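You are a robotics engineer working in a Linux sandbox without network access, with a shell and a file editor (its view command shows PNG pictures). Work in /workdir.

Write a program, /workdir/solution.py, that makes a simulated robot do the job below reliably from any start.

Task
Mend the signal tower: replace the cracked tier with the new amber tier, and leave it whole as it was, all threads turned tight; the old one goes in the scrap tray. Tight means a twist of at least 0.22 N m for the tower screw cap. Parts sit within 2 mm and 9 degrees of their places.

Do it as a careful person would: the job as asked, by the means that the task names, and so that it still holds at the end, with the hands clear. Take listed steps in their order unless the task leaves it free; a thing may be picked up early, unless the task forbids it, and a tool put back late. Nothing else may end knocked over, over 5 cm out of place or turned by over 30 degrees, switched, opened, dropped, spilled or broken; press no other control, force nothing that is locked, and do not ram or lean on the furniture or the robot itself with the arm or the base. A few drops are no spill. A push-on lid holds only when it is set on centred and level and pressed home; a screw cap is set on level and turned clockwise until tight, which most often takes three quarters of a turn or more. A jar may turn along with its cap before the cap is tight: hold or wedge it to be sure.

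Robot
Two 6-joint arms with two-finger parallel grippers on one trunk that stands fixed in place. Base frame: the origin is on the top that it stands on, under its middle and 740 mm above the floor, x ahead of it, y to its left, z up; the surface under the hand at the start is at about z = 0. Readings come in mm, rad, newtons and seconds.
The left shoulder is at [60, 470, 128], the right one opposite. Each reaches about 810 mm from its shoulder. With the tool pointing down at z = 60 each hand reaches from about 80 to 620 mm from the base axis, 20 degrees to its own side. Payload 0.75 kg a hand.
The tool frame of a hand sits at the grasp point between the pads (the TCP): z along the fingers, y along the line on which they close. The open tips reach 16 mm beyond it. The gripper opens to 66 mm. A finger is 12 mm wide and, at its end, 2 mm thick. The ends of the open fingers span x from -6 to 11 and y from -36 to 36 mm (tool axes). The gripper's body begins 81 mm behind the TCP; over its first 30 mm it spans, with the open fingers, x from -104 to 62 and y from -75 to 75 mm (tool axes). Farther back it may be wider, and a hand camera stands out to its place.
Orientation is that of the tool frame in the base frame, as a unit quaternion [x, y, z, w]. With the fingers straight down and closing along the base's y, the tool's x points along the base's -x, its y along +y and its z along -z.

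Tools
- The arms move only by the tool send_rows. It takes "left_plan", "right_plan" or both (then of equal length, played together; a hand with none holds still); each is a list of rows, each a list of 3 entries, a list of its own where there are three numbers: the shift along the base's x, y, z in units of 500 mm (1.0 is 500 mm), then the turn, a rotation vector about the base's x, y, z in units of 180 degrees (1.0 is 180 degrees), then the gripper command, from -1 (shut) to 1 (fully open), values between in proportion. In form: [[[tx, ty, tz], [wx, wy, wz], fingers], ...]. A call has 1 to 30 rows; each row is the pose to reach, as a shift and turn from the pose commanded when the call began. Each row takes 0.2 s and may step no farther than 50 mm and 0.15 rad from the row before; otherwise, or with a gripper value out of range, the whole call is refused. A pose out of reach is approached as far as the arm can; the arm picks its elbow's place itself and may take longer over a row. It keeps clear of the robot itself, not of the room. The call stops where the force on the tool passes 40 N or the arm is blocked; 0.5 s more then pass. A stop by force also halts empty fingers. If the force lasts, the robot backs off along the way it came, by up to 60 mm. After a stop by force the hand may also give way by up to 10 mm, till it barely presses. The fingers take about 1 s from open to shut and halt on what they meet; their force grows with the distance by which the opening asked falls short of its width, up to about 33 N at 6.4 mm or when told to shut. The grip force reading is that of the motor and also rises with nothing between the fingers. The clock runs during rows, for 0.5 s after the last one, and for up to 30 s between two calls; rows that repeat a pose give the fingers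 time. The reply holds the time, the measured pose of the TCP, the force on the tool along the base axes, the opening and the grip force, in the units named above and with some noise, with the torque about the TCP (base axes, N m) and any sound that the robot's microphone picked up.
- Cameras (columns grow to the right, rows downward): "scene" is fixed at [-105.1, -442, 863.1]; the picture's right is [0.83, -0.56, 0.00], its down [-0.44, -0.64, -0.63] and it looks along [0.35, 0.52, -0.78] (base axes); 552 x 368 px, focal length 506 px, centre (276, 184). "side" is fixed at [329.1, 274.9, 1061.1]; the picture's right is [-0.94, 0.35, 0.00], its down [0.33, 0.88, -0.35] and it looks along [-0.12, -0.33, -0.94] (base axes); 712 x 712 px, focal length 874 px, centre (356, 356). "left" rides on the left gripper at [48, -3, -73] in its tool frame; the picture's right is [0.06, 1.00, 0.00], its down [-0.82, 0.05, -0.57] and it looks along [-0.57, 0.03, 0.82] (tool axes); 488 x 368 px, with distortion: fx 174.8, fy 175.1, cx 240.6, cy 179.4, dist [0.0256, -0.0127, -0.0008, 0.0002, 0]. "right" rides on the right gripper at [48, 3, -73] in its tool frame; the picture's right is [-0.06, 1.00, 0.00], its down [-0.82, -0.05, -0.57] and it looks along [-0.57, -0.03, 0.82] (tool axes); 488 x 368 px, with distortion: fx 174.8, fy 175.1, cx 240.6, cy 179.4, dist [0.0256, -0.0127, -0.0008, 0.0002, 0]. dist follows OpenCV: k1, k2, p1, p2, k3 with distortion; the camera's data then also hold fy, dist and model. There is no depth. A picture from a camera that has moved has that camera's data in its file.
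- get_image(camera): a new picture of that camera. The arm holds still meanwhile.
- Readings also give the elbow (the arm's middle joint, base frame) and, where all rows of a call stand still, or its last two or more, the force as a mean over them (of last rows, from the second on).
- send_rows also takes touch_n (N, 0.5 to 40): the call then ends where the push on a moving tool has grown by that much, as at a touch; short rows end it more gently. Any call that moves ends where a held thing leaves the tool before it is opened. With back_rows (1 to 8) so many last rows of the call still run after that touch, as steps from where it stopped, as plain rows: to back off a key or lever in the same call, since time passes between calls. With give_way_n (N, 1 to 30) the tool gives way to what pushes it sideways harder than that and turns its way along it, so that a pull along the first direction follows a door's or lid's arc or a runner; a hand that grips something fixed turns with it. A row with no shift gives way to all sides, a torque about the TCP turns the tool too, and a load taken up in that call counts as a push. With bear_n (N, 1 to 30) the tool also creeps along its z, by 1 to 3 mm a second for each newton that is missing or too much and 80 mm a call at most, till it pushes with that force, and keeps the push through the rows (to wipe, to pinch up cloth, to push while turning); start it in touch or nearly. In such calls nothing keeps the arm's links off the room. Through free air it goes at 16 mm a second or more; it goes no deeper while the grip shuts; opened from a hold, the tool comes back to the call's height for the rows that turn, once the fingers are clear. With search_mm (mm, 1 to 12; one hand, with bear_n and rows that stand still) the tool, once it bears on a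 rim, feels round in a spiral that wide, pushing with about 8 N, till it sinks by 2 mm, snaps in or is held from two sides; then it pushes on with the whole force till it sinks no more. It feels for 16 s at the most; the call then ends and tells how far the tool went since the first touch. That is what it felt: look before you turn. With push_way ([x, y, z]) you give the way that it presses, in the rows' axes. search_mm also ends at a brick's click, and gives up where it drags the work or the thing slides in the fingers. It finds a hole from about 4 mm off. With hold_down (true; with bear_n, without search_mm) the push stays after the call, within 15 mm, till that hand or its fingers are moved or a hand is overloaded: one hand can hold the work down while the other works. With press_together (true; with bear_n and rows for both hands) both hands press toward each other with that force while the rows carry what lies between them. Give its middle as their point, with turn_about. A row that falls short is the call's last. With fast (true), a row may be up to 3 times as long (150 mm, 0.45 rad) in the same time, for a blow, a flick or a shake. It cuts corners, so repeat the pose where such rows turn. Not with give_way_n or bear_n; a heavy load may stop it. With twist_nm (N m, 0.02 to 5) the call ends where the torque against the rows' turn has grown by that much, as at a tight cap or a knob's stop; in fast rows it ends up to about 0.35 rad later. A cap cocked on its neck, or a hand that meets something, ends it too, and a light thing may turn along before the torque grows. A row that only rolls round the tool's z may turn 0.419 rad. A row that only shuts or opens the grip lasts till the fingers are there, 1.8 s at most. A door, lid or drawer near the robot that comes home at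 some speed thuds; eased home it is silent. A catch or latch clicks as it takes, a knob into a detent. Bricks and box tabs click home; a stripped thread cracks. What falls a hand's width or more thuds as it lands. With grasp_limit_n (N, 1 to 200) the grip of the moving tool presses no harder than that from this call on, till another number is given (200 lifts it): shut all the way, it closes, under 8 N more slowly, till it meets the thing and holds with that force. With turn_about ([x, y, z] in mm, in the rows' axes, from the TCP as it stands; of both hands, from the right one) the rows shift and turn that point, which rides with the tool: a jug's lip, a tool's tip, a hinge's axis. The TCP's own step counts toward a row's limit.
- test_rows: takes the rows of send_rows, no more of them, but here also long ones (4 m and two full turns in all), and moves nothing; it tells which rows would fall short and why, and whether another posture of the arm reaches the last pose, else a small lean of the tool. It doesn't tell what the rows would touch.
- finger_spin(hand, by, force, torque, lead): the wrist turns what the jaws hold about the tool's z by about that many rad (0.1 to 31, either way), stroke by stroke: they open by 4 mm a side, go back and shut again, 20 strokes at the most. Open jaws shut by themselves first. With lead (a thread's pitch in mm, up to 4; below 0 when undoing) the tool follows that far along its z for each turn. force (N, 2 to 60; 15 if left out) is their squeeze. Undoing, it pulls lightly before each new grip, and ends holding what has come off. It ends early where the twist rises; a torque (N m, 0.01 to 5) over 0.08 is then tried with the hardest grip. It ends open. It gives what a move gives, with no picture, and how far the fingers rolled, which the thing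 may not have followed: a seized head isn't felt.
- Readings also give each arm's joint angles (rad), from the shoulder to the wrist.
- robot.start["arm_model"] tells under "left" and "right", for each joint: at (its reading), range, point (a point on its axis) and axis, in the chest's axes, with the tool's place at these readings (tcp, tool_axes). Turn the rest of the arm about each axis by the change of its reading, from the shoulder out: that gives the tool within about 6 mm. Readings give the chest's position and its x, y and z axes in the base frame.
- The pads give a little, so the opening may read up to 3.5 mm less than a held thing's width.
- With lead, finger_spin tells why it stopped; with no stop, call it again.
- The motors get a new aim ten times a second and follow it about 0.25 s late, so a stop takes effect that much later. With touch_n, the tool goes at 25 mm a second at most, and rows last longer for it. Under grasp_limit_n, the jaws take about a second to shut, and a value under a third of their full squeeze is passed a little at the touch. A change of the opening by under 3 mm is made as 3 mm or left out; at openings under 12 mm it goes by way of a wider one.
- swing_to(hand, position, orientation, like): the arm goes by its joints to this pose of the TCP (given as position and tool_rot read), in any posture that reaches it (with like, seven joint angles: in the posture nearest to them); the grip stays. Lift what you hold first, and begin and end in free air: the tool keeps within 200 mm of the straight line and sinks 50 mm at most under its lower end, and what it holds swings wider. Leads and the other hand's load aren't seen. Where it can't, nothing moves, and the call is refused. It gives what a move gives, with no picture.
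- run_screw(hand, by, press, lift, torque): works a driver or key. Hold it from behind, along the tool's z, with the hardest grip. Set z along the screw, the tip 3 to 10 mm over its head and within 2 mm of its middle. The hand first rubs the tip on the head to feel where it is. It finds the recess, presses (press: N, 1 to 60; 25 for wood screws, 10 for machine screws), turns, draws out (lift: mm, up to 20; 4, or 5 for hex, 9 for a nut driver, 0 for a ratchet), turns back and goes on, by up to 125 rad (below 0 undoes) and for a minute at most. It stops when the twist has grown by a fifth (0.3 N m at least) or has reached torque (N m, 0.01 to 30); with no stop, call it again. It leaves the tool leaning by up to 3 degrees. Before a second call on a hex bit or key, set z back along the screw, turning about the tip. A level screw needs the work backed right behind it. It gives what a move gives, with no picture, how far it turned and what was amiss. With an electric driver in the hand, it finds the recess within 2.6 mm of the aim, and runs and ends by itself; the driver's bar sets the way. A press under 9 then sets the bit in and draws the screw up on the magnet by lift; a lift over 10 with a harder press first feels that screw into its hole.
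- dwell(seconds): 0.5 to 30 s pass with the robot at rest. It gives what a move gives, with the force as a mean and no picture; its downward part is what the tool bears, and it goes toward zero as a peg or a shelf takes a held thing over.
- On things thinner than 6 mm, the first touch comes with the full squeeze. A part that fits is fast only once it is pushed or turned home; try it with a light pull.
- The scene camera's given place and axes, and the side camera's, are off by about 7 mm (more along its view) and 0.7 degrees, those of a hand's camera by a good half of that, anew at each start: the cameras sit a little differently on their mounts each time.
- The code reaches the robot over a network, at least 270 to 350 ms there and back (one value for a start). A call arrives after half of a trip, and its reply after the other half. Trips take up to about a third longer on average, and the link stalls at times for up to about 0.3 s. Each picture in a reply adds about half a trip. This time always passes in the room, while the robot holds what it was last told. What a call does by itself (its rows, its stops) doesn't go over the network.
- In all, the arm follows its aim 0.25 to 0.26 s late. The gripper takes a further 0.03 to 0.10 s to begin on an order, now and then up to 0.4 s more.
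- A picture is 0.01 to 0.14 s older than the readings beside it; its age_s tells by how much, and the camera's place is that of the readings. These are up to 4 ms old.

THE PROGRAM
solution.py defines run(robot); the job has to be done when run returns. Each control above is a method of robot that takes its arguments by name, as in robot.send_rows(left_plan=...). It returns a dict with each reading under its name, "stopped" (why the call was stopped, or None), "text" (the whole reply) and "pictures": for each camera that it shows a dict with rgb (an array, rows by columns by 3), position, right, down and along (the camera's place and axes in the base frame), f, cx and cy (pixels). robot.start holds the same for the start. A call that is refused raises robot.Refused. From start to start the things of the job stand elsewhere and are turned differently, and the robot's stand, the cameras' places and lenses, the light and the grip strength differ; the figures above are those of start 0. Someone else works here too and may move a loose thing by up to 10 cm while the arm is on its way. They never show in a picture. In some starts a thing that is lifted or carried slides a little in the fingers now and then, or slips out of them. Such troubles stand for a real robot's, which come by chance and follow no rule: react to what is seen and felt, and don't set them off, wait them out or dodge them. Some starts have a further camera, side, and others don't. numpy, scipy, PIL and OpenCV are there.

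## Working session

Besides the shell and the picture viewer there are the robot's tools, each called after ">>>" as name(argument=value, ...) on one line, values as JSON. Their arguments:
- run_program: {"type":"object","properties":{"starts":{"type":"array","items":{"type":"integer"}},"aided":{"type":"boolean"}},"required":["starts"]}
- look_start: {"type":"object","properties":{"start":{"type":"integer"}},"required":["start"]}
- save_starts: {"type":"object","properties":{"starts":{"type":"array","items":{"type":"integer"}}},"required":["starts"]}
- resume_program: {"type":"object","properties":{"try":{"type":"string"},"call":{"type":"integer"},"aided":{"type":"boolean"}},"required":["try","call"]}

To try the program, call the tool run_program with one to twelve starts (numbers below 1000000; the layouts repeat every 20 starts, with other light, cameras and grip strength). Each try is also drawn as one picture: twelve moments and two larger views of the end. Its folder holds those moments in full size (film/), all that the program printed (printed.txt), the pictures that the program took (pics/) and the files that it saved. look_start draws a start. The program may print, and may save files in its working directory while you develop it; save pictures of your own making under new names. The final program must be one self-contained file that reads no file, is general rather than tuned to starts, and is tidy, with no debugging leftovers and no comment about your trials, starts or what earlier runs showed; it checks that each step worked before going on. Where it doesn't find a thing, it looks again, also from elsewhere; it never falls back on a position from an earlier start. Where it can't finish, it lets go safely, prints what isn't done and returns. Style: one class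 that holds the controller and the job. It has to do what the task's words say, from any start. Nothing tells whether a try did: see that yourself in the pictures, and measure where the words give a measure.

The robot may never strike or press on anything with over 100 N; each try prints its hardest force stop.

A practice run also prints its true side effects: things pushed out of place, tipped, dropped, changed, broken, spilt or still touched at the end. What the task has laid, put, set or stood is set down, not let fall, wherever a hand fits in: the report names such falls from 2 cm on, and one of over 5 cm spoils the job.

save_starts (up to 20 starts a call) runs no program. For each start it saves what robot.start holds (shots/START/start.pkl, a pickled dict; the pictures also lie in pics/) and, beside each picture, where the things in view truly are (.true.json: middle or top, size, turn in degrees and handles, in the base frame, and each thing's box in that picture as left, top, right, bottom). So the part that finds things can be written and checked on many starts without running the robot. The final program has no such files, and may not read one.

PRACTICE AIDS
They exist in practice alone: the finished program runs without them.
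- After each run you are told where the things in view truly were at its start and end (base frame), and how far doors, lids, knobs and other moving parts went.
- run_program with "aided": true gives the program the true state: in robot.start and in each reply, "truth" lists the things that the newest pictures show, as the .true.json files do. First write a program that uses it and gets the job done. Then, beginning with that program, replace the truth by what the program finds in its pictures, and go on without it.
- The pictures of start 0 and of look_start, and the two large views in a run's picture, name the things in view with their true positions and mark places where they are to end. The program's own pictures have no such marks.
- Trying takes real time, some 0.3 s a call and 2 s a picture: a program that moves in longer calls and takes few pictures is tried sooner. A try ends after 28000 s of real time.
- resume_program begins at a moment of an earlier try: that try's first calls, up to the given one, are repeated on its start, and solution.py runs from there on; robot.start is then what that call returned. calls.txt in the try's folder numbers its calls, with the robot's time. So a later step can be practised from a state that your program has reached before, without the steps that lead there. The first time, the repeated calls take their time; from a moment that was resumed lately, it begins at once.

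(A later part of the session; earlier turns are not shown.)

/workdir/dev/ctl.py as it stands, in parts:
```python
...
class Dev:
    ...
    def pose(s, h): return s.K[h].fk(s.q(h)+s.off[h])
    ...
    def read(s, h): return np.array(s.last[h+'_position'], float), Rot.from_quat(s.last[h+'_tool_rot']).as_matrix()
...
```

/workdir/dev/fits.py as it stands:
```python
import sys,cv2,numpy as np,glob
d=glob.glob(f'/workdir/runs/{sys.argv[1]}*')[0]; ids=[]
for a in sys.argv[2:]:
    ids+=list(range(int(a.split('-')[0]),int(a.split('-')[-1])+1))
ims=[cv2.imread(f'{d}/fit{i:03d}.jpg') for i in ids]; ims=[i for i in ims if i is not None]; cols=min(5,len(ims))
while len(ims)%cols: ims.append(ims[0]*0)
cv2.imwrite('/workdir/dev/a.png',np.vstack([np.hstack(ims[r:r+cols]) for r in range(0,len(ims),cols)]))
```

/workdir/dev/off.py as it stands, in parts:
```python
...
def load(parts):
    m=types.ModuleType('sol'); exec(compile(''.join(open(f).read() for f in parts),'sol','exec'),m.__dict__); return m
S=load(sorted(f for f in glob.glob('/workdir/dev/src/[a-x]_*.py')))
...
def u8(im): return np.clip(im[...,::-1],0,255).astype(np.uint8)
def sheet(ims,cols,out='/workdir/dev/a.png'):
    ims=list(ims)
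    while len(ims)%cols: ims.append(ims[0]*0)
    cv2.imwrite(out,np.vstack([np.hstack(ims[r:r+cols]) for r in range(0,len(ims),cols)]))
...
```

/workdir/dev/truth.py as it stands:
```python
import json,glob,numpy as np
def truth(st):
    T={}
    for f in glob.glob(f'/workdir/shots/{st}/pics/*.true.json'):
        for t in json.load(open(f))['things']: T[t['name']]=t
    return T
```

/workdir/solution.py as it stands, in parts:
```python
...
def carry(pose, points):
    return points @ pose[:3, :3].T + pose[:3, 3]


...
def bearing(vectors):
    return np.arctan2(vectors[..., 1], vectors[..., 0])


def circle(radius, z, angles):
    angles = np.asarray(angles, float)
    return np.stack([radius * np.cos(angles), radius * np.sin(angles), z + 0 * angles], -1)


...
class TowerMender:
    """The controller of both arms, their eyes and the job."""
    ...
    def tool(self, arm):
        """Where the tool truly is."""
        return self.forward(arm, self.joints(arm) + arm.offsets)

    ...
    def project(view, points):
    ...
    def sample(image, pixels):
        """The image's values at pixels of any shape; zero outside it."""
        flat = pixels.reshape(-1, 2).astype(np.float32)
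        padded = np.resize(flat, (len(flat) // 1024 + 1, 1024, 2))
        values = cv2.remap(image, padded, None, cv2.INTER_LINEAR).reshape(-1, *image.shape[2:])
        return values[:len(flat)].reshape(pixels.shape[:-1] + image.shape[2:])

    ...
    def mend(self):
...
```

```bash
cd /workdir; wc runs/021_start0/out.txt; head -190 runs/021_start0/out.txt | cut -c1-190
```

```text
  644  9238 55677 runs/021_start0/out.txt
> set_up  #0 t0
   register f0 left <lamb q0.98 d[-2.8 -4.2  3.4] [ 0. -0. -0.]
   register f1 right <lamb q0.67 d[ 3.5 -0.8 -0.4] [ 0.  0. -0.]
   move #6 l [226.1 342.  333.2] h-74 l22.1 s0.704 F[ 0.3 -2.2 -4.5] Tz0.10 w65.9 miss[ 3.9 -2.  -3.2][0.1 1.2 0.1]
   register f2 left tower q0.92 d[  0.4 -20.5  13.2] [-0.6 -2.3 -2. ]
   move #9 r [ 229.5 -340.3  329.8] h77 l22.0 s0.707 F[ 0.6  1.3 -5.1] Tz-0.15 w65.9 miss[0.5 0.3 0.2][0.  0.  0.1]
   register f3 right tower q0.85 d[ 14.2   7.6 -24.2] [-3.8  2.5 -0.1]
   move #12 l [260.4  40.  295.6] h-48 l0.5 s0.988 F[-3.5 10.8 -6.8] Tz0.01 w65.9 miss[-0.8  1.5  4.4][0.4 0.2 0. ]
   register f4 left tower q0.89 d[12.7 15.1 -4.3] [0.2 1.1 1.1]
   move #14 l [136.6   6.9 268.8] h48 l0.1 s0.958 F[  2.8 -10.7   4.3] Tz-0.02 w65.9 miss[-0.9  0.5  1.2][-0.1  0.1 -0.2]
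   register f5 left tower q0.92 d[ 3.5 -4.7  2.2] [-1.1  0.1  0.2]
   move #16 l [225.4 342.3 333.7] h-74 l22.4 s0.703 F[ 1.9 -1.9 -2.3] Tz0.12 w65.9 miss[ 4.6 -2.3 -3.7][ 0.4  1.1 -0.2]
   move #18 r [ 254.3 -140.4  298.2] h50 l0.4 s0.880 F[-4.9 -9.5 -7.7] Tz0.02 w65.9 miss[-0.7 -0.5  1.8][ 0.4 -0.1  0.1]
   register f6 right tower q0.83 d[  4.5 -13.    3.1] [-0.3  0.1 -1.6]
   move #20 r [134.4 -95.5 272.1] h-50 l0.4 s0.846 F[1.5 5.8 3. ] Tz0.02 w65.9 miss[-0.1  0.6 -2.1][-0.4  0.1 -0.1]
   register f7 right tower q0.86 d[ 4.1 -2.7 -0. ] [ 0.   0.1 -0.4]
> survey  #21 t39
   move #22 r [ 225.9 -342.2  334.4] h74 l22.3 s0.705 F[3.4 2.4 0.8] Tz-0.06 w65.9 miss[ 4.1  2.2 -4.4][-0.3  1.5 -0.2]
   register f8 left tower q0.93 d[-3.7 -4.5 -3.2] [ 1.6 -0.2 -0.4]
   register f9 right tower q0.86 d[-0.6  4.4 -0.6] [-1.  -0.2  0.2]
   register f10 scene tower q0.90 d[-2.8 -9.7 -2.3] [-0.6  0.1 -1.3]
   find_tray [272. 192.   0.] yaw96.0 tilt0.0
 search_table amber [104. -20.   0.] 0.90
 locate amber table [104. -20.   0.] yaw0.0 tilt0.0 TRUE [101.0, -24.0] z0.0 key54 tilt0
> bring cap table #26 t44
   locate cap tower [224.9 -46.3 168. ] yaw0.0 tilt0.0 TRUE [220.0, -50.0] z168.0 key-180 tilt0
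   plan cap right -> table [ 160. -200.    0.] yaw0.0 tilt0.0 from [224.9 -46.3 194.5] yaw-165.0 tilt0.0
  > inspect right cap #26 t44
     move #27 r [199.7 -52.3 248. ] h-56 l0.7 s0.901 F[ -3.3 -10.6  -5. ] Tz0.02 w65.9 miss[ 1.1 -0.4  4.5][ 0.6 -0.3 -0.2]
     register f11 right tower q0.84 d[ 1.4 -2.3 -0.2] [-0.  -0.4 -1. ]
     register f12 right <lamb q0.97 d[ 0.1 -0.1 -0.1] [-0.2 -0.   0. ]
    inspect [222.7 -47.6 167.9] yaw0.0 tilt0.0 TRUE [220.0, -50.0] z168.0 key-180 tilt0 tower [222.6 -47.5]
  > take right cap #28 t51
     move #29 r [223.8 -47.3 215.9] h-54 l0.3 s0.885 F[0.2 1.7 4.4] Tz0.00 w65.9 miss[-1.1 -0.3  0. ][0.  0.3 0. ]
     move #30 r [223.  -47.7 192.6] h-54 l0.3 s0.866 F[ 3.9 10.5  3.2] Tz0.01 w65.9 miss[-0.3  0.1  1.8][ 0.2 -0.3 -0.2]
     settle #31 r [222.8 -47.8 193.8] h-54 l0.4 s0.867 F[-3.1 -6.2 -3.7] Tz-0.04 w65.9 miss[-0.1  0.2  0.6][ 0.2 -0.4 -0.2]
     grip #32 -1 r [223.3 -48.6 194.5] h-54 l0.6 s0.868 F[-0.7 -4.  -0.3] Tz-0.05 w52.2
    > unscrew right #32 t58
       roll #33 204 r [223.2 -48.6 194.6] h149 l0.6 s0.868 F[-2.8 -4.5  0.3] Tz-0.04 w52.2
       feel #34 r [223.2 -48.5 194.6] h150 l0.6 s0.869 F[ -4.6 -11.7 -12.5] Tz-0.08 w52.2 miss[-0.  -0.1  8. ][ 0.  -0.1 -0.5] left 8.0 drag 0.0
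       grip #35 1 r [222.1 -47.7 196.7] h150 l0.6 s0.870 F[-1.4 -6.7 -5.3] Tz0.04 w65.9
       roll #37 -300 r [222.5 -47.9 197.3] h-150 l0.5 s0.871 F[-0.8 -2.4 -1.8] Tz0.02 w65.9
       settle #42 r [222.6 -47.8 194.3] h-150 l0.5 s0.868 F[-2.2 -5.5 -4.6] Tz0.04 w65.9 miss[0.  0.3 0.7][ 0.4 -0.3 -0.1]
       grip #43 -1 r [223.3 -48.2 194.3] h-150 l0.5 s0.868 F[-0.9 -2.  -0.7] Tz0.06 w52.2
       roll #45 300 r [223.5 -48.3 195.6] h149 l0.5 s0.869 F[-1.7 -3.2  0.4] Tz-0.04 w52.2
       feel #48 r [223.4 -48.  195.4] h149 l0.7 s0.870 F[ -2.9 -11.1 -12.6] Tz-0.05 w52.2 miss[ 0.1 -0.3  8.2][ 0.2 -0.3 -0.1] left 8.2 drag 0.0
       grip #49 1 r [223.2 -47.5 198.8] h149 l0.5 s0.873 F[-1.5 -6.1 -5.5] Tz-0.01 w65.9
       roll #51 -299 r [222.8 -46.9 201.1] h-149 l0.4 s0.875 F[-2.5 -4.5 -3.8] Tz0.03 w65.9
       move #52 r [222.8 -47.5 194.2] h-149 l0.3 s0.868 F[ 6.  12.3  3.9] Tz0.06 w65.9 miss[-0.2 -0.   1.6][ 0.2 -0.1  0. ]
       settle #53 r [222.9 -47.4 194.5] h-149 l0.3 s0.868 F[-1.8 -5.1 -4.6] Tz0.04 w65.9 miss[-0.3 -0.1  1.3][ 0.2 -0.2  0.2]
       grip #54 -1 r [223.1 -47.5 194.5] h-149 l0.3 s0.868 F[-1.8 -4.6 -1.3] Tz0.07 w52.5
       roll #56 299 r [224.2 -47.7 195.2] h149 l0.6 s0.870 F[-0.6  1.6 -0.4] Tz-0.01 w52.5
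       feel #58 r [224.1 -47.7 195.2] h150 l0.5 s0.870 F[ -1.6  -7.3 -12.9] Tz-0.03 w52.5 miss[ 0.1 -0.   8. ][-0.1 -0.  -0.4] left 8.0 drag 0.0
       grip #59 1 r [222.5 -47.6 199.3] h150 l0.6 s0.873 F[-0.6 -2.  -2.7] Tz0.03 w65.5
       roll #61 -300 r [222.8 -47.6 199.4] h-150 l0.4 s0.873 F[-0.6 -1.7 -1.5] Tz0.03 w65.5
       settle #63 r [223.  -47.6 195.7] h-150 l0.2 s0.868 F[ 5.3 13.   3. ] Tz0.06 w65.5 miss[-0.4  0.1  0.9][0.  0.1 0. ]
       grip #64 -1 r [223.1 -48.1 195.4] h-150 l0.2 s0.866 F[ 7.1 13.2  4.4] Tz0.03 w52.5
       roll #66 300 r [223.2 -48.4 196.4] h150 l0.3 s0.866 F[ 4.8 10.4  1.7] Tz-0.01 w52.5
       feel #71 r [222.8 -49.  203.5] h150 l0.0 s0.872 F[-1.4 -1.8 -6.1] Tz0.00 w52.5 miss[0.4 0.5 0.9][ 0.2 -0.2 -0.2] left 0.9 drag 0.0
     move #72 r [222.6 -49.3 209.9] h150 l0.0 s0.877 F[-2.7 -4.9 -5. ] Tz-0.01 w52.5 miss[ 0.2  0.3 -1.7][ 0.  0. -0.]
     move #73 r [222.  -50.1 237.8] h150 l0.2 s0.902 F[ -4.  -11.7  -6. ] Tz-0.01 w52.5 miss[0.5 0.8 0.2][ 0.2  0.1 -0. ]
  > put_on_table right #73 t160
     move #75 r [ 159.3 -201.3  242. ] h-151 l1.0 s0.697 F[3.3 7.  2.7] Tz0.06 w52.5 miss[ 1.3  0.7 -4. ][-0.7  0.5  0.1]
     move #76 r [ 160.1 -201.1  161.3] h-151 l0.5 s0.608 F[0.4 0.4 3.6] Tz-0.04 w52.5 miss[ 0.4  0.5 -1.3][-0.3  0.2  0.1]
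     register f13 right <lamb q0.91 d[-0.6  1.7 -0.4] [-0.1 -1.  -0. ]
     check_held True grip [ 0.1  1.1 24.9] -> [ 161.4 -200.7  136.4] yaw-0.1 tilt0.8 TRUE [155.0, -203.0] z136.0 key-101 tilt0
    > stand right #77 t174
       move #78 r [ 159.1 -201.3   69.8] h-150 l0.7 s0.524 F[0.4 0.8 3.9] Tz0.02 w52.5 miss[-0.2  0.7  0.1][ 0.3 -0.  -0.2]
       register f14 right <lamb q0.78 d[-0.2  0.   0.2] [-0.3 -1.7 -0. ]
       check_held True grip [-0.1  1.1 25.1] -> [ 160.2 -200.9   44.7] yaw0.2 tilt2.0 TRUE [153.0, -203.0] z45.0 key-101 tilt1
       move #80 r [ 159.5 -201.    33.7] h-150 l2.5 s0.493 F[-0.2  1.2  2.4] Tz0.01 w52.5 miss[-0.4 -0.3  0.4][ 0.2 -0.  -0.1]
       feel #86 r [ 159.3 -200.5   24.3] h-150 l2.9 s0.486 F[ 0.3  0.  12.7] Tz-0.11 w52.5 miss[-0.2 -0.7 -7.2][-0.3 -0.2  0.2] left 7.2 drag 2.4
       grip #87 1 r [ 158.9 -202.1   22.2] h-150 l2.9 s0.483 F[0.2 1.5 4.5] Tz0.01 w65.5
       move #88 r [ 158.  -202.9  242.9] h-150 l3.6 s0.687 F[-0.6  0.7 -5.9] Tz0.05 w65.5 miss[ 0.9  0.8 -4.9][-0.7  0.4 -0.3]
  > survey  #88 t192
     move #90 r [ 229.  -340.3  331.2] h74 l21.9 s0.706 F[-4.4  0.  -7.9] Tz-0.11 w65.5 miss[ 1.   0.3 -1.2][ 0.   0.2 -0. ]
     register f15 left tower q0.93 d[-0.2  2.3  1.3] [ 0.7 -0.1 -0.4]
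     register f16 right tower q0.83 d[0.6 0.5 4.1] [-0.3 -0.3  0.5]
     find_tray [264. 192.   0.] yaw96.0 tilt0.0
   search_table cap [ 152. -196.    0.] 0.93
   locate cap table [ 152. -196.    0.] yaw-0.2 tilt0.0 TRUE [153.0, -202.0] z0.0 key-101 tilt0
> bring red table #94 t201
   locate red tower [216.2 -46.9 122. ] yaw0.0 tilt0.0 TRUE [220.0, -50.0] z122.0 key-180 tilt0
   plan red right -> table [380. -80.   0.] yaw0.0 tilt0.0 from [216.2 -46.9 157. ] yaw-165.0 tilt0.0
  > inspect right red #94 t201
     move #95 r [192.2 -52.9 234.4] h-57 l0.2 s0.882 F[ -3.1 -11.3  -4.9] Tz0.03 w65.5 miss[-0.1 -0.5  3.6][ 0.1 -0.2 -0.1]
     move #96 r [192.7 -52.  212.2] h-57 l0.5 s0.864 F[ 4.1 11.   4.2] Tz0.02 w65.5 miss[-0.7 -1.3  2.8][ 0.4  0.2 -0.2]
     register f17 right tower q0.82 d[-0.2 -1.   2.6] [ 0.1 -0.2 -0.2]
     register f18 right <lamb q0.57 d[-1.  -0.2  5. ] [ 0.2 -0.6  0. ]
     key_yaw -179.2
    inspect [216.4 -46.4 127. ] yaw-179.2 tilt0.0 TRUE [220.0, -50.0] z122.0 key-180 tilt0 tower [217.4 -46.1]
   plan red right -> table [380. -80.   0.] yaw-179.2 tilt0.0 from [216.4 -46.4 162. ] yaw-165.0 tilt0.0
  > inspect right red #97 t210
     move #98 r [191.5 -52.  220.5] h-58 l0.4 s0.870 F[ 1.2  0.9 -6.3] Tz0.03 w65.5 miss[ 0.8 -0.9 -0.5][ 0.  -0.4  0.1]
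     register f19 right tower q0.86 d[-0.8 -0.5  2. ] [-0.1 -0.1 -0.3]
     register f20 right <lamb q0.62 d[-0.9 -0.4  4.7] [ 0.2 -0.6  0. ]
     key_yaw -0.3
    inspect [216.9 -46.4 126.7] yaw-179.5 tilt0.0 TRUE [220.0, -50.0] z122.0 key-180 tilt0 tower [217.8 -46. ]
  > take right red #99 t213
     move #100 r [217.9 -43.7 202.2] h-55 l0.2 s0.875 F[ -3.7 -10.3  -3.7] Tz-0.02 w65.5 miss[-1.  -2.6  0.6][-0.2  0.1  0. ]
     move #101 r [217.8 -46.9 159.7] h-55 l0.1 s0.837 F[ 0.1  1.5 -0.1] Tz0.00 w65.5 miss[-1.   0.5  2. ][ 0.1  0.1 -0.1]
     settle #106 r [216.4 -46.5 161.7] h-55 l0.5 s0.840 F[-1.6 -7.2 -3.7] Tz0.01 w65.5 miss[ 0.4  0.2 -0. ][ 0.  -0.5  0. ]
     grip #107 -1 r [216.9 -47.  162.1] h-55 l0.5 s0.839 F[-0.5 -2.1  0.3] Tz-0.01 w52.5
     move #108 r [216.7 -46.9 213.6] h-55 l0.8 s0.884 F[-3.9 -8.9 -5.7] Tz0.02 w52.5 miss[ 0.2 -0.1  4.8][ 0.5 -0.2  0.1]
     move #109 r [215.9 -46.8 239.9] h-55 l0.7 s0.906 F[ -4.8 -12.   -6.1] Tz0.03 w52.5 miss[ 0.8 -0.1 -1.9][-0.3 -0.   0.1]
  > put_on_table right #109 t230
     move #110 r [381.2 -81.4 236.6] h-35 l0.6 s0.978 F[-11.3 -14.4  -8.9] Tz-0.02 w52.5 miss[-1.3  0.8  1.4][ 0.3 -0.  -0.1]
     move #111 r [380.3 -79.7 150.8] h-36 l1.6 s0.919 F[11.9 12.   2.1] Tz0.02 w52.5 miss[-0.3 -1.   9.2][ 0.9 -0.9  0.4]
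     register f21 right <lamb q0.61 d[-1.5  0.8  5.9] [-0.  -0.1 -0. ]
     key_yaw -0.8
     check_held True grip [-1.9  1.4 41.3] -> [380.9 -78.5 109.5] yaw179.6 tilt1.1 TRUE [382.0, -86.0] z109.0 key-180 tilt1
    > stand right #112 t235
       move #113 r [378. -83.  83.] h-34 l0.5 s0.867 F[1.5 1.8 3.6] Tz-0.04 w52.5 miss[0.9 1.2 3.4][-0.   0.  -0.3]
       register f22 right <lamb q0.58 d[ 1.   0.2 -6.7] [ 0.2 -0.6 -0. ]
       key_yaw 2.3
       check_held True grip [-1.   1.6 34.6] -> [378.2 -81.2  48.3] yaw-176.6 tilt0.7 TRUE [380.0, -89.0] z41.0 key-178 tilt0
       move #115 r [380.1 -82.6  41.9] h-37 l1.5 s0.855 F[0.8 2.7 4. ] Tz0.04 w52.5 miss[0.  0.8 1.7][-0.1 -0.3  0.2]
       feel #118 r [380.4 -82.1  41.8] h-37 l1.1 s0.855 F[-2.5 -2.9 10.5] Tz-0.04 w52.5 miss[ -0.2   0.3 -15.2][-0.   0.1  0.3] left 15.2 drag 4.0
       grip #119 1 r [380.1 -82.4  34.8] h-37 l1.5 s0.855 F[-0.2  0.2  2.7] Tz0.03 w65.9
       move #120 r [379.8 -81.4 237.8] h-37 l1.4 s0.981 F[-12.  -13.4  -8.7] Tz0.01 w65.9 miss[ 0.3 -0.9  0.2][ 0.1  0.1 -0.1]
  > survey  #120 t249
     move #121 r [ 225.  -340.6  334.9] h75 l22.4 s0.707 F[4.1 2.1 5.6] Tz-0.13 w65.9 miss[ 5.   0.6 -4.9][-0.4  0.9 -0.1]
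     register f23 left tower q0.91 d[-0.5 -2.2 -2.3] [ 0.8  0.1 -0.6]
     register f24 right tower q0.84 d[1.2 0.4 2.9] [ 0.1 -0.3  0.5]
     find_tray [264. 188.   0.] yaw96.0 tilt0.0
   search_table red [384. -84.   0.] 0.79
   locate red table [384. -84.   0.] yaw-179.5 tilt0.0 TRUE [381.0, -88.0] z0.0 key179 tilt0
> bring cracked tray #125 t254
   locate cracked tower [217.3 -46.6  82. ] yaw-179.2 tilt0.0 TRUE [220.0, -50.0] z82.0 key-180 tilt0
   plan cracked left -> tray [264. 188.   4.] yaw-114.0 tilt0.0 from [217.3 -46.6 117. ] yaw105.0 tilt12.0
  > inspect left cracked #125 t254
     move #126 l [210.2 -22.1 233. ] h-2 l11.5 s0.928 F[-2.7 12.  -5.5] Tz-0.03 w65.9 miss[ 0.6 -0.4  5. ][-0.4 -0.3  0. ]
     move #127 l [211.1 -21.9 169.4] h-2 l11.3 s0.877 F[  3.5 -13.6   2.5] Tz0.02 w65.9 miss[-0.3 -0.5  5.6][-0.7  0.1 -0.1]
     register f25 left tower q0.93 d[ 0.3 -0.1  1.5] [-0.1 -0.3  0.4]
     register f26 left <lamb q0.55 d[-0.6  2.   5.4] [-0.7 -0.1 -0. ]
     key_yaw 0.9
    inspect [216.7 -44.5  87.4] yaw-178.3 tilt0.0 TRUE [220.0, -50.0] z82.0 key-180 tilt0 tower [217.3 -46.5]
  > take left cracked #128 t264
     move #129 l [216.3 -43.1 161. ] h-1 l12.1 s0.899 F[-3.5 11.8 -3. ] Tz-0.02 w65.9 miss[ 0.4 -1.4  2.4][ 0.1 -0.   0.2]
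     move #130 l [215.9 -44.4 115.8] h-1 l11.5 s0.876 F[ 0.3 -1.6  3.2] Tz0.00 w65.9 miss[ 0.8 -0.1  6.6][-0.5 -0.2 -0.1]
     move #131 l [216.9 -45.5 120.7] h-1 l11.8 s0.879 F[ 0.1 -0.2 -5.1] Tz0.00 w65.9 miss[-0.2  1.   1.7][-0.3  0.1  0.1]
     settle #134 l [216.6 -44.8 121.1] h-1 l11.7 s0.878 F[ 2.7 -9.5 -0.5] Tz0.01 w65.9 miss[0.1 0.3 1.3][-0.3  0.1 -0.1]
     grip #135 -1 l [216.4 -44.9 122.2] h-1 l12.1 s0.877 F[ 1.4 -4.5 -1.1] Tz-0.02 w52.5
     move #136 l [216.4 -45.4 214.1] h-1 l11.6 s0.945 F[-4.3 14.9 -6.5] Tz0.00 w52.5 miss[-0.   0.5  3.7][-0.5 -0.2  0.1]
     move #137 l [216.8 -46.4 235.7] h-1 l11.1 s0.967 F[-4.3 13.3 -8.3] Tz-0.02 w52.5 miss[-0.4  1.   2.3][-0.4 -0.2 -0.1]
  > put_in_tray left #137 t280
     move #138 l [236.4 193.2 301.9] h54 l12.5 s0.785 F[ 3.2 -7.6  2.7] Tz-0.10 w52.5 miss[ 3.2 -1.4 -5.9][0.8 0.3 0.2]
     register f27 left <lamb q0.61 d[-0.2  0.3 -0.4] [ 0.4 -2.2 -0.1]
     key_yaw 0.6
     check_held True grip [ 7.3  0.5 33.6] -> [236.6 193.4 267.6] yaw-113.6 tilt2.9 TRUE [244.0, 187.0] z263.0 key-116 tilt1
     find_tray [268. 192.   0.] yaw96.0 tilt0.0
    > stand left #139 t284
       move #140 l [269.5 193.1  80.5] h47 l9.6 s0.593 F[-1.3  1.   1.1] Tz0.00 w52.5 miss[-0.3 -2.2  2.8][-0.4 -0.3 -0.3]
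       register f28 left <lamb q0.58 d[-0.1 -0.1  0. ] [ 0.1 -0.1 -0. ]
       key_yaw -0.4
       check_held True grip [ 7.3  0.3 33.6] -> [268.1 194.3  46.2] yaw-114.0 tilt0.3 TRUE [276.0, 190.0] z41.0 key-116 tilt3
       move #142 l [269.7 190.2  47.1] h48 l9.7 s0.575 F[ 0.4 -0.6  4.3] Tz0.02 w52.5 miss[-0.4  0.7  0.3][-0.1 -0.2  0.1]
       feel #146 l [270.5 189.1  42.2] h48 l10.2 s0.571 F[-0.2 -0.6 13.9] Tz0.09 w52.5 miss[ -1.2   1.8 -11.9][0.3 0.3 0.2] left 11.9 drag 4.3
       grip #147 1 l [269.7 190.1  38.6] h48 l10.1 s0.569 F[ 1.7 -1.4  3.5] Tz0.03 w65.9
       move #148 l [268.6 189.8 244.1] h48 l10.6 s0.742 F[ 1.  -1.7 -5.3] Tz0.01 w65.9 miss[ 1.1  0.2 -6.1][1.1 0.4 0.1]
  > survey  #148 t300
     move #149 l [226.6 341.9 336. ] h-74 l22.3 s0.707 F[ 2.5 -1.6 -1.4] Tz0.09 w65.9 miss[ 3.4 -1.9 -6. ][ 0.3  1.7 -0.2]
     register f29 left tower q0.91 d[-3.3 -2.8 -2.3] [ 0.1  0.2 -1.1]
     register f30 right tower q0.90 d[0.3 0.6 0. ] [ 0.2 -0.1  0.1]
     find_tray [264. 188.   0.] yaw96.0 tilt0.0
   search_table cracked [276. 196.   0.] 0.59
   locate cracked tray [276. 196.   4.] yaw-114.2 tilt0.0 TRUE [277.0, 186.0] z4.0 key-116 tilt0
> bring amber tower #153 t305
   search_table amber [100. -20.   0.] 0.91
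   locate amber table [100. -20.   0.] yaw0.0 tilt0.0 TRUE [101.0, -24.0] z0.0 key54 tilt0
   plan amber right -> tower [218.7 -46.2  82. ] yaw-179.2 tilt0.0 from [100. -20.  35.] yaw30.0 tilt12.0
  > inspect right amber #153 t305
     move #154 r [121.   -6.4 235.5] h131 l12.2 s0.957 F[ -3.7 -16.4  -8.1] Tz-0.07 w65.9 miss[ 0.6 -1.1  2.5][ 0.  -0.2 -0.1]
     move #155 r [122.7  -7.7  92.2] h132 l12.0 s0.856 F[0.5 2.1 2.9] Tz-0.02 w65.9 miss[-1.   0.2  0.8][ 0.2  0.1 -0. ]
     register f31 right <lamb q0.67 d[ 0.5 -5.2 -2.9] [ 0.3 -1.1 -0. ]
     key_yaw 59.1
    inspect [100.5 -25.2  -2.9] yaw59.1 tilt0.0 TRUE [101.0, -24.0] z0.0 key54 tilt0 tower [218.7 -46.2]
   plan amber right -> tower [218.7 -46.2  82. ] yaw-179.2 tilt0.0 from [100.5 -25.2  32.1] yaw30.0 tilt12.0
  > inspect right amber #156 t316
     move #157 r [123.2 -13.6  83.5] h132 l12.7 s0.847 F[ 2.5 12.8 -0.7] Tz0.01 w65.9 miss[-1.   0.9  6.6][ 1.  -0.3  0. ]
     register f32 right <lamb q0.63 d[-0.1  0.3  0.2] [ 0.4 -1.2 -0. ]
     key_yaw 0.6
    inspect [100.5 -25.   -2.6] yaw59.7 tilt0.0 TRUE [101.0, -24.0] z0.0 key54 tilt0 tower [218.7 -46.2]
  > take right amber #158 t319
     move #159 r [100.5 -24.5  73.9] h130 l11.8 s0.813 F[ 2.7 12.9 -0.7] Tz0.06 w65.9 miss[-0.  -0.4 -0.5][-0.2  0.1  0. ]
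     move #160 r [100.2 -25.6  31.2] h130 l12.0 s0.794 F[-0.2  2.4  3.5] Tz0.03 w65.9 miss[0.3 0.6 1.2][-0.1 -0.   0.2]
     settle #161 r [100.1 -25.   31.2] h130 l12.1 s0.796 F[-0.8 -5.7 -2.3] Tz-0.03 w65.9 miss[0.4 0.1 1.2][-0.  -0.1  0.2]
     grip #162 -1 r [100.4 -25.   31.2] h130 l12.1 s0.796 F[-1.  -5.3  0.3] Tz0.01 w52.5
     move #163 r [100.9 -24.7 238.2] h130 l11.9 s0.929 F[ -2.4 -14.7  -7.7] Tz-0.01 w52.5 miss[-0.6 -0.3 -0.2][0.1 0.3 0.2]
  > put_on_tower right #163 t329
```

```bash
cd /workdir; python3 dev/fits.py 021 12-14 18 21 22 26 27 31 33; sed -n 190,245p runs/021_start0/out.txt | cut -c1-190
```

```text
  > put_on_tower right #163 t329
    > thread_on_rod right #163 t329
       move #165 r [219.4 -45.7 234.1] h-103 l12.2 s0.912 F[ 3.2 14.7  5.4] Tz-0.04 w52.5 miss[-0.6 -0.5  3.9][ 0.6 -0.3  0.2]
       move #166 r [219.2 -45.9 236.4] h-103 l12.3 s0.913 F[ 3.6 10.9  2.1] Tz-0.06 w52.5 miss[-0.4 -0.3  0.5][0.4 0.  0.1]
       move #167 r [218.4 -46.3 237.5] h-103 l12.0 s0.910 F[ 4.5 15.6  5.5] Tz-0.04 w52.5 miss[ 0.5  0.1 -0.6][-0.3 -0.  -0.2]
       register f33 right <lamb q0.51 d[ 0.4  1.  -6.1] [ 0.3 -0.8 -0.1]
       key_yaw -2.6
       check_held True grip [ 7.6  1.1 26.9] -> [217.3 -44.4 209.5] yaw178.4 tilt0.6 TRUE [219.0, -48.0] z205.0 key175 tilt1
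       register f34 right tower q0.82 d[ 1.4  0.4 -0.7] [ 0.4 -0.4  0.3]
       move #169 r [219.6 -48.7 213. ] h-100 l11.2 s0.883 F[ 3.3 14.   2.8] Tz-0.06 w52.5 miss[ 0.6  0.2 -0.2][ 0.1 -0.2  0.1]
       register f35 right <lamb q0.58 d[ 0.1 -0.  -0.9] [ 0.4 -0.4 -0.1]
       key_yaw -0.0
       check_held True grip [ 7.7  1.  26. ] -> [217.8 -46.6 186. ] yaw-179.4 tilt0.6 TRUE [220.0, -51.0] z181.0 key177 tilt1
       register f36 right tower q0.84 d[ 0.3  0.7 -0.3] [ 0.3 -0.1  0.1]
       move #171 r [220.4 -48.9 207.7] h-100 l11.1 s0.875 F[ 3.8 13.4  3. ] Tz-0.05 w52.5 miss[ 0.2  0.2 -0.7][-0.1  0.1  0.2]
       settle #171 r [220.4 -48.9 207.7] h-100 l11.1 s0.875 F[ 3.8 13.4  3. ] Tz-0.05 w52.5 miss[ 0.2  0.2 -0.7][-0.1  0.1  0.2]
       feel #178 r [220.8 -48.8 193.6] h-100 l10.6 s0.862 F[1.8 6.4 2.2] Tz-0.07 w52.5 miss[-0.1  0.1  0.4][-0.5 -0.3  0.1] left -0.4 drag 2.8
    > seat_tier right #178 t357
       move #179 r [220.7 -48.  120.1] h-100 l11.0 s0.809 F[2.  2.2 4.6] Tz0.00 w52.5 miss[-0.  -0.7  0.9][-0.3  0.2 -0.4]
       feel #184 r [221.  -47.8 114.3] h-100 l11.3 s0.805 F[-0.3  4.7 13.8] Tz-0.14 w52.5 miss[-0.4 -0.9 -9.3][-0.3  0.4 -0.2] left 9.3 drag 4.6
     grip #191 1 r [221.2 -49.5 107.2] h-112 l11.3 s0.812 F[-2.3 -6.4  2.4] Tz0.05 w65.9
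    > inspect right amber #191 t381
       move #192 r [221.3 -49.7 172. ] h-112 l11.0 s0.856 F[-0.1 -1.1 -5.3] Tz0.05 w65.9 miss[-0.1  0.2 -1.7][-0.1 -0.3  0. ]
       move #193 r [198.8 -33.5 168.7] h-112 l10.8 s0.866 F[ -2.8 -11.9  -4.1] Tz0.02 w65.9 miss[ 1.8 -0.6  1.7][-0.1 -0.1  0. ]
       register f37 right tower q0.92 d[ 0.8 -0.5  1.3] [ 0.3  0.1 -0.2]
       register f38 right <lamb q0.53 d[-1.   0.8  4.3] [-0.4 -0.5  0. ]
       key_yaw -9.9
      inspect [218.7 -45.1  86.3] yaw170.8 tilt0.0 TRUE [220.0, -50.0] z82.0 key169 tilt0 tower [219.7 -45.9]
    EXC RuntimeError('the amber part does not sit home')
  > free_hands  #194 t384
     grip #195 1 r [199.2 -32.  167.2] h-112 l10.9 s0.868 F[ -2.3 -11.8  -2.7] Tz0.04 w65.9
     move #196 r [199.6 -32.7 238.4] h-112 l11.2 s0.925 F[ -2.4 -14.4  -6.6] Tz0.02 w65.9 miss[-0.4  0.7 -0.4][ 0.1  0.3 -0.1]
     move #197 r [ 224.9 -342.2  336.9] h74 l22.2 s0.708 F[ 1.4  1.3 -5.6] Tz-0.09 w65.9 miss[ 5.1  2.2 -6.9][-0.2  1.6 -0.1]
  > survey  #198 t394
     register f39 left tower q0.91 d[-0.7 -0.6 -1.1] [ 0.9 -0.1 -0.9]
     register f40 right tower q0.84 d[0.3 0.6 4.1] [ 0.1 -0.   0.9]
     find_tray [264. 192.   0.] yaw96.0 tilt0.0
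   locate amber tower [217.9 -46.1  82. ] yaw-179.2 tilt0.0 TRUE [220.0, -50.0] z82.0 key169 tilt0
   plan amber right -> tower [217.9 -46.1  82. ] yaw-179.2 tilt0.0 from [217.9 -46.1 117. ] yaw-165.0 tilt0.0
  > inspect right amber #201 t394
     move #202 r [195.4 -51.8 235.5] h-57 l0.4 s0.886 F[ -3.7 -11.   -6.3] Tz0.02 w65.9 miss[-1.7 -0.8  2.5][0.3 0.2 0. ]
     move #203 r [193.2 -52.6 172.6] h-57 l0.3 s0.829 F[ 2.8 10.3  2.7] Tz0.01 w65.9 miss[0.5 0.  2.4][ 0.  -0.3  0.1]
     register f41 right tower q0.83 d[-0.2 -1.2  1.4] [-0.  -0.1  0. ]
     register f42 right <lamb q0.58 d[-1.2 -0.4  4.7] [ 0.  -0.4  0. ]
     key_yaw -11.2
    inspect [217.3 -46.   86.7] yaw169.6 tilt0.0 TRUE [220.0, -50.0] z82.0 key169 tilt0 tower [218.4 -45.5]
   plan amber right -> tower [218.4 -45.5  82. ] yaw-179.2 tilt0.0 from [217.3 -46.  121.7] yaw-165.0 tilt0.0
  > inspect right amber #204 t403
     move #205 r [193.5 -52.1 181. ] h-57 l0.2 s0.835 F[-0.1 -0.3 -5. ] Tz0.00 w65.9 miss[-0.4 -0.4 -1.3][-0.2  0.1 -0.1]
     register f43 right tower q0.82 d[-0.1  0.   0.6] [ 0.  -0.1 -0.1]
     register f44 right <lamb q0.62 d[-1.4 -0.5  5.4] [ 0.1 -0.3  0. ]
     key_yaw -11.0
    inspect [216.8 -46.1  87.4] yaw169.7 tilt0.0 TRUE [220.0, -50.0] z82.0 key169 tilt0 tower [218.1 -45.7]
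  > take right amber #206 t406
     move #207 r [218.  -45.5 164.6] h-54 l0.2 s0.842 F[-4.2 -9.8 -2.3] Tz-0.04 w65.9 miss[-1.3 -0.6 -1.2][-0.2 -0.1  0. ]
     move #208 r [217.7 -45.3 121.5] h-55 l0.3 s0.811 F[1.1 1.4 4. ] Tz0.04 w65.9 miss[-0.9 -0.8  0.9][-0.3  0.   0.3]
```

View /workdir/dev/a.png

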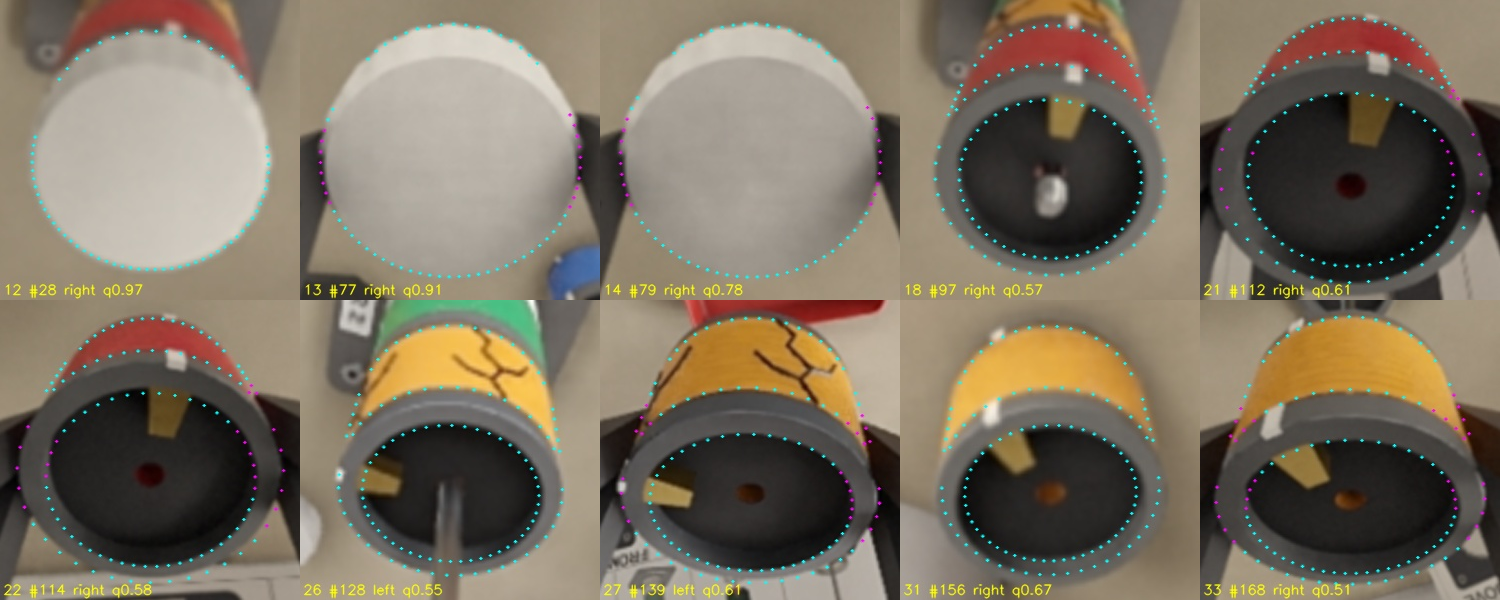

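```bash
cd /workdir; cat >> dev/off.py <<'E'
class Replay:
    class Refused(Exception): pass
    def __init__(s,run):
        s.start,s.rec=pickle.load(open(glob.glob(f'/workdir/runs/{run}*/log.pkl')[0],'rb')); s.i=0; s.truth={}
        if 'NOSIDE = 1' in open(glob.glob(f'/workdir/runs/{run}*/')[0]+'solution.py').read(): s.start['pictures'].pop('side',None)
    def __getattr__(s,k):
        def call(**kw):
            n,_,r=s.rec[s.i]; s.i+=1
            assert n==k,(s.i,n,k)
            for t in r.get('truth') or []: s.truth[t['name']]=t
            return r
        return call
def run_module(run):
    src=open(glob.glob(f'/workdir/runs/{run}*/')[0]+'solution.py').read().split('# ---- development harness')[0]
    m=types.ModuleType('old'); exec(compile(src,'old','exec'),m.__dict__); return m
NAME={'cap':'tower screw cap','red':'red tier','cracked':'cracked tier','amber':'amber tier','green':'green tier'}
def part_views(run):
    """replay a run with its own program, and cache the views of part fits"""
    import os,copy
    f=glob.glob(f'/workdir/runs/{run}*/')[0]+'parts.pkl'
    if not os.path.exists(f):
        O=run_module(run); R=Replay(run); m=O.TowerMender(R); out=[]; cur={}
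        po=O.TowerMender.part_outline; rg=O.TowerMender.register
        def part_outline(s,name,*a): cur['n']=name; return po(s,name,*a)
        def register(s,view,outline,guess,spread,shifts=None,*a):
            r=rg(s,view,outline,guess,spread,shifts,*a); name=cur.pop('n',None)
            if name:
                arm=s.arms[view.camera]; v=copy.copy(view); v.image=view.image.astype(np.float16); v.open=view.open.astype(np.uint8); v.maps={}
                out.append(dict(name=name,view=v,guess=guess,spread=spread,shifts=shifts,pose=r.pose,quality=r.quality,held=arm.held,rod=name in s.stack,tool=s.tool(arm),tower=s.tower,truth=R.truth.get(NAME[name]),call=R.i))
            return r
        O.TowerMender.part_outline=part_outline; O.TowerMender.register=register
        try: m.mend()
        except (AssertionError,IndexError) as e: print('replay ended',e)
        pickle.dump(out,open(f,'wb'))
    out=pickle.load(open(f,'rb'))
    for o in out: o['view'].image=o['view'].image.astype(np.float32); o['view'].open=o['view'].open.astype(np.float32)
    return out
def blank_mender(): return S.TowerMender(types.SimpleNamespace(start=pickle.load(open('/workdir/shots/0/start.pkl','rb'))))
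E
ls runs/021_start0 | grep -v fit
cat > dev/c9.py <<'E'
from off import *
P=part_views('021'); m=blank_mender(); ims=[]
for o in P:
    if o['name']=='cap' or not o['rod']: continue
    v=o['view']; pose=o['guess']; eye=S.carry(np.linalg.inv(pose),v.pose[:3,3]); b=S.bearing(eye)
    a=b+np.linspace(-np.pi,np.pi,360); 
    top=np.array([S.circle(r,46,a) for r in np.arange(15,32,.1)]); side=np.array([S.circle(26.5,z,a[90:270]) for z in np.arange(0,51,.3)])
    A=u8(1.5*m.sample(v.image,m.project(v,S.carry(pose,top)))); B=u8(1.5*m.sample(v.image,m.project(v,S.carry(pose,side))))
    for r in (21,26.5): A[int((r-15)*10),::6]=(255,255,0)
    for z in (9.7,40,46): B[int(z/.3),::6]=(255,255,0)
    im=np.hstack([A,B]); cv2.putText(im,f"{o['name']} {o['call']} {np.hypot(*eye[:2]):.0f} {eye[2]:.0f}",(2,12),0,.45,(0,255,255)); ims.append(im)
sheet(ims[:8],2)
E
python3 dev/c9.py
```

```text
calls.txt
film
film.png
log.pkl
out.txt
pics
printed.txt
solution.py
Trying again: the amber part does not sit home.
Trying again: the amber part does not sit home.
Trying again: the amber part does not sit home.
Trying again: the amber part does not sit home.
Trying again: the amber part does not sit home.
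Trying again: the amber part does not sit home.
Trying again: the amber part does not sit home.
Trying again: the amber part does not sit home.
Stopped: the amber part does not sit home. Not done: fit the new amber tier; put the red tier back; screw the cap on tight.
```

View /workdir/dev/a.png

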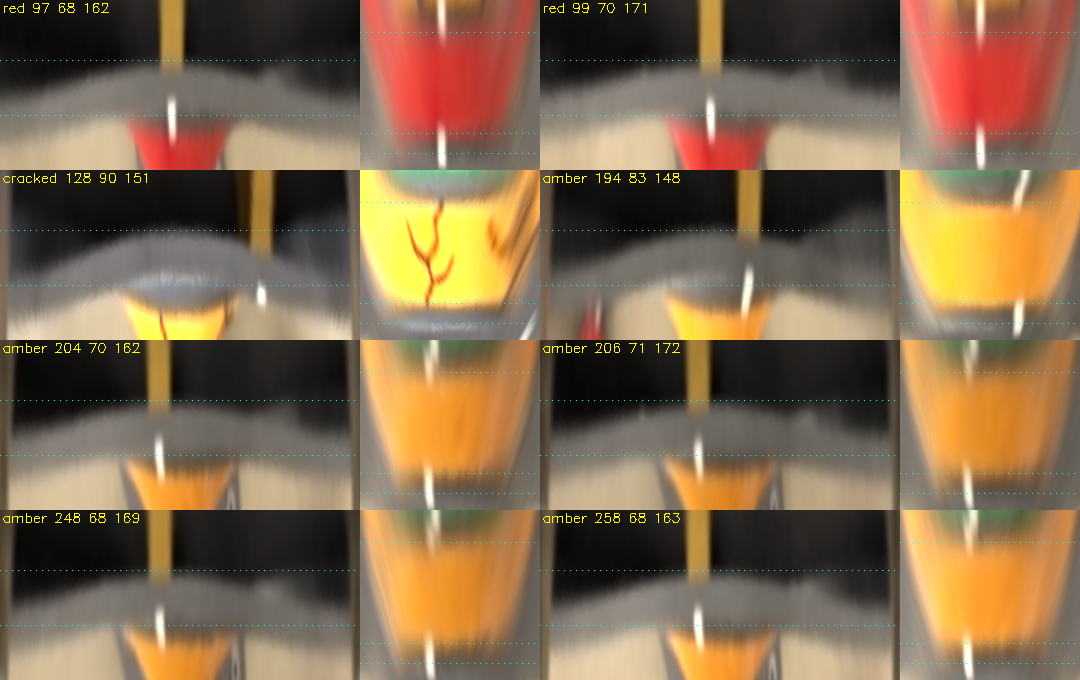

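```bash
cd /workdir; cat > dev/c10.py <<'E'
from off import *
P=part_views('021'); m=blank_mender(); ims=[]
for i,o in enumerate(P): print(i,o['name'],o['call'],o['held'],o['rod'],end='; ')
for i in (8,7,11,12):
    o=P[i]; v=o['view']; u=m.project(v,S.carry(o['pose'],np.vstack([S.circle(28,z,S.YAWS) for z in (0,46)])))
    c=(u.min(0)+u.max(0))/2; h=max(np.ptp(u,axis=0))/2+5; size=640; k=size/(2*h)
    A=np.array([[k,0,-k*(c[0]-h)],[0,k,-k*(c[1]-h)]]); ims.append(cv2.warpAffine(u8(255*(v.image/200)**.6),A,(size,size),flags=cv2.INTER_CUBIC))
sheet(ims,2)
E
python3 dev/c10.py
```

```text
0 cap 28 None True; 1 cap 77 cap False; 2 cap 79 cap False; 3 red 97 None True; 4 red 99 None True; 5 red 112 red False; 6 red 114 red False; 7 cracked 128 None True; 8 cracked 139 cracked False; 9 cracked 141 cracked False; 10 amber 156 None False; 11 amber 158 None False; 12 amber 168 amber False; 13 amber 170 amber False; 14 amber 194 None True; 15 amber 204 None True; 16 amber 206 None True; 17 amber 217 amber False; 18 amber 219 amber False; 19 amber 248 None True; 20 amber 258 None True; 21 amber 260 None True; 22 amber 271 amber False; 23 amber 273 amber False; 24 amber 303 None True; 25 amber 313 None True; 26 amber 315 None True; 27 amber 330 amber False; 28 amber 332 amber False; 29 amber 365 None True; 30 amber 375 None True; 31 amber 378 None True; 32 amber 390 amber False; 33 amber 392 amber False; 34 amber 418 None True; 35 amber 428 None True; 36 amber 431 None True; 37 amber 446 amber False; 38 amber 448 amber False; 39 amber 478 None True; 40 amber 488 None True; 41 amber 490 None True; 42 amber 501 amber False; 43 amber 503 amber False; 44 amber 534 None True; 45 amber 544 None True; 46 amber 546 None True; 47 amber 556 amber False; 48 amber 558 amber False; 49 amber 589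 None True; 
```

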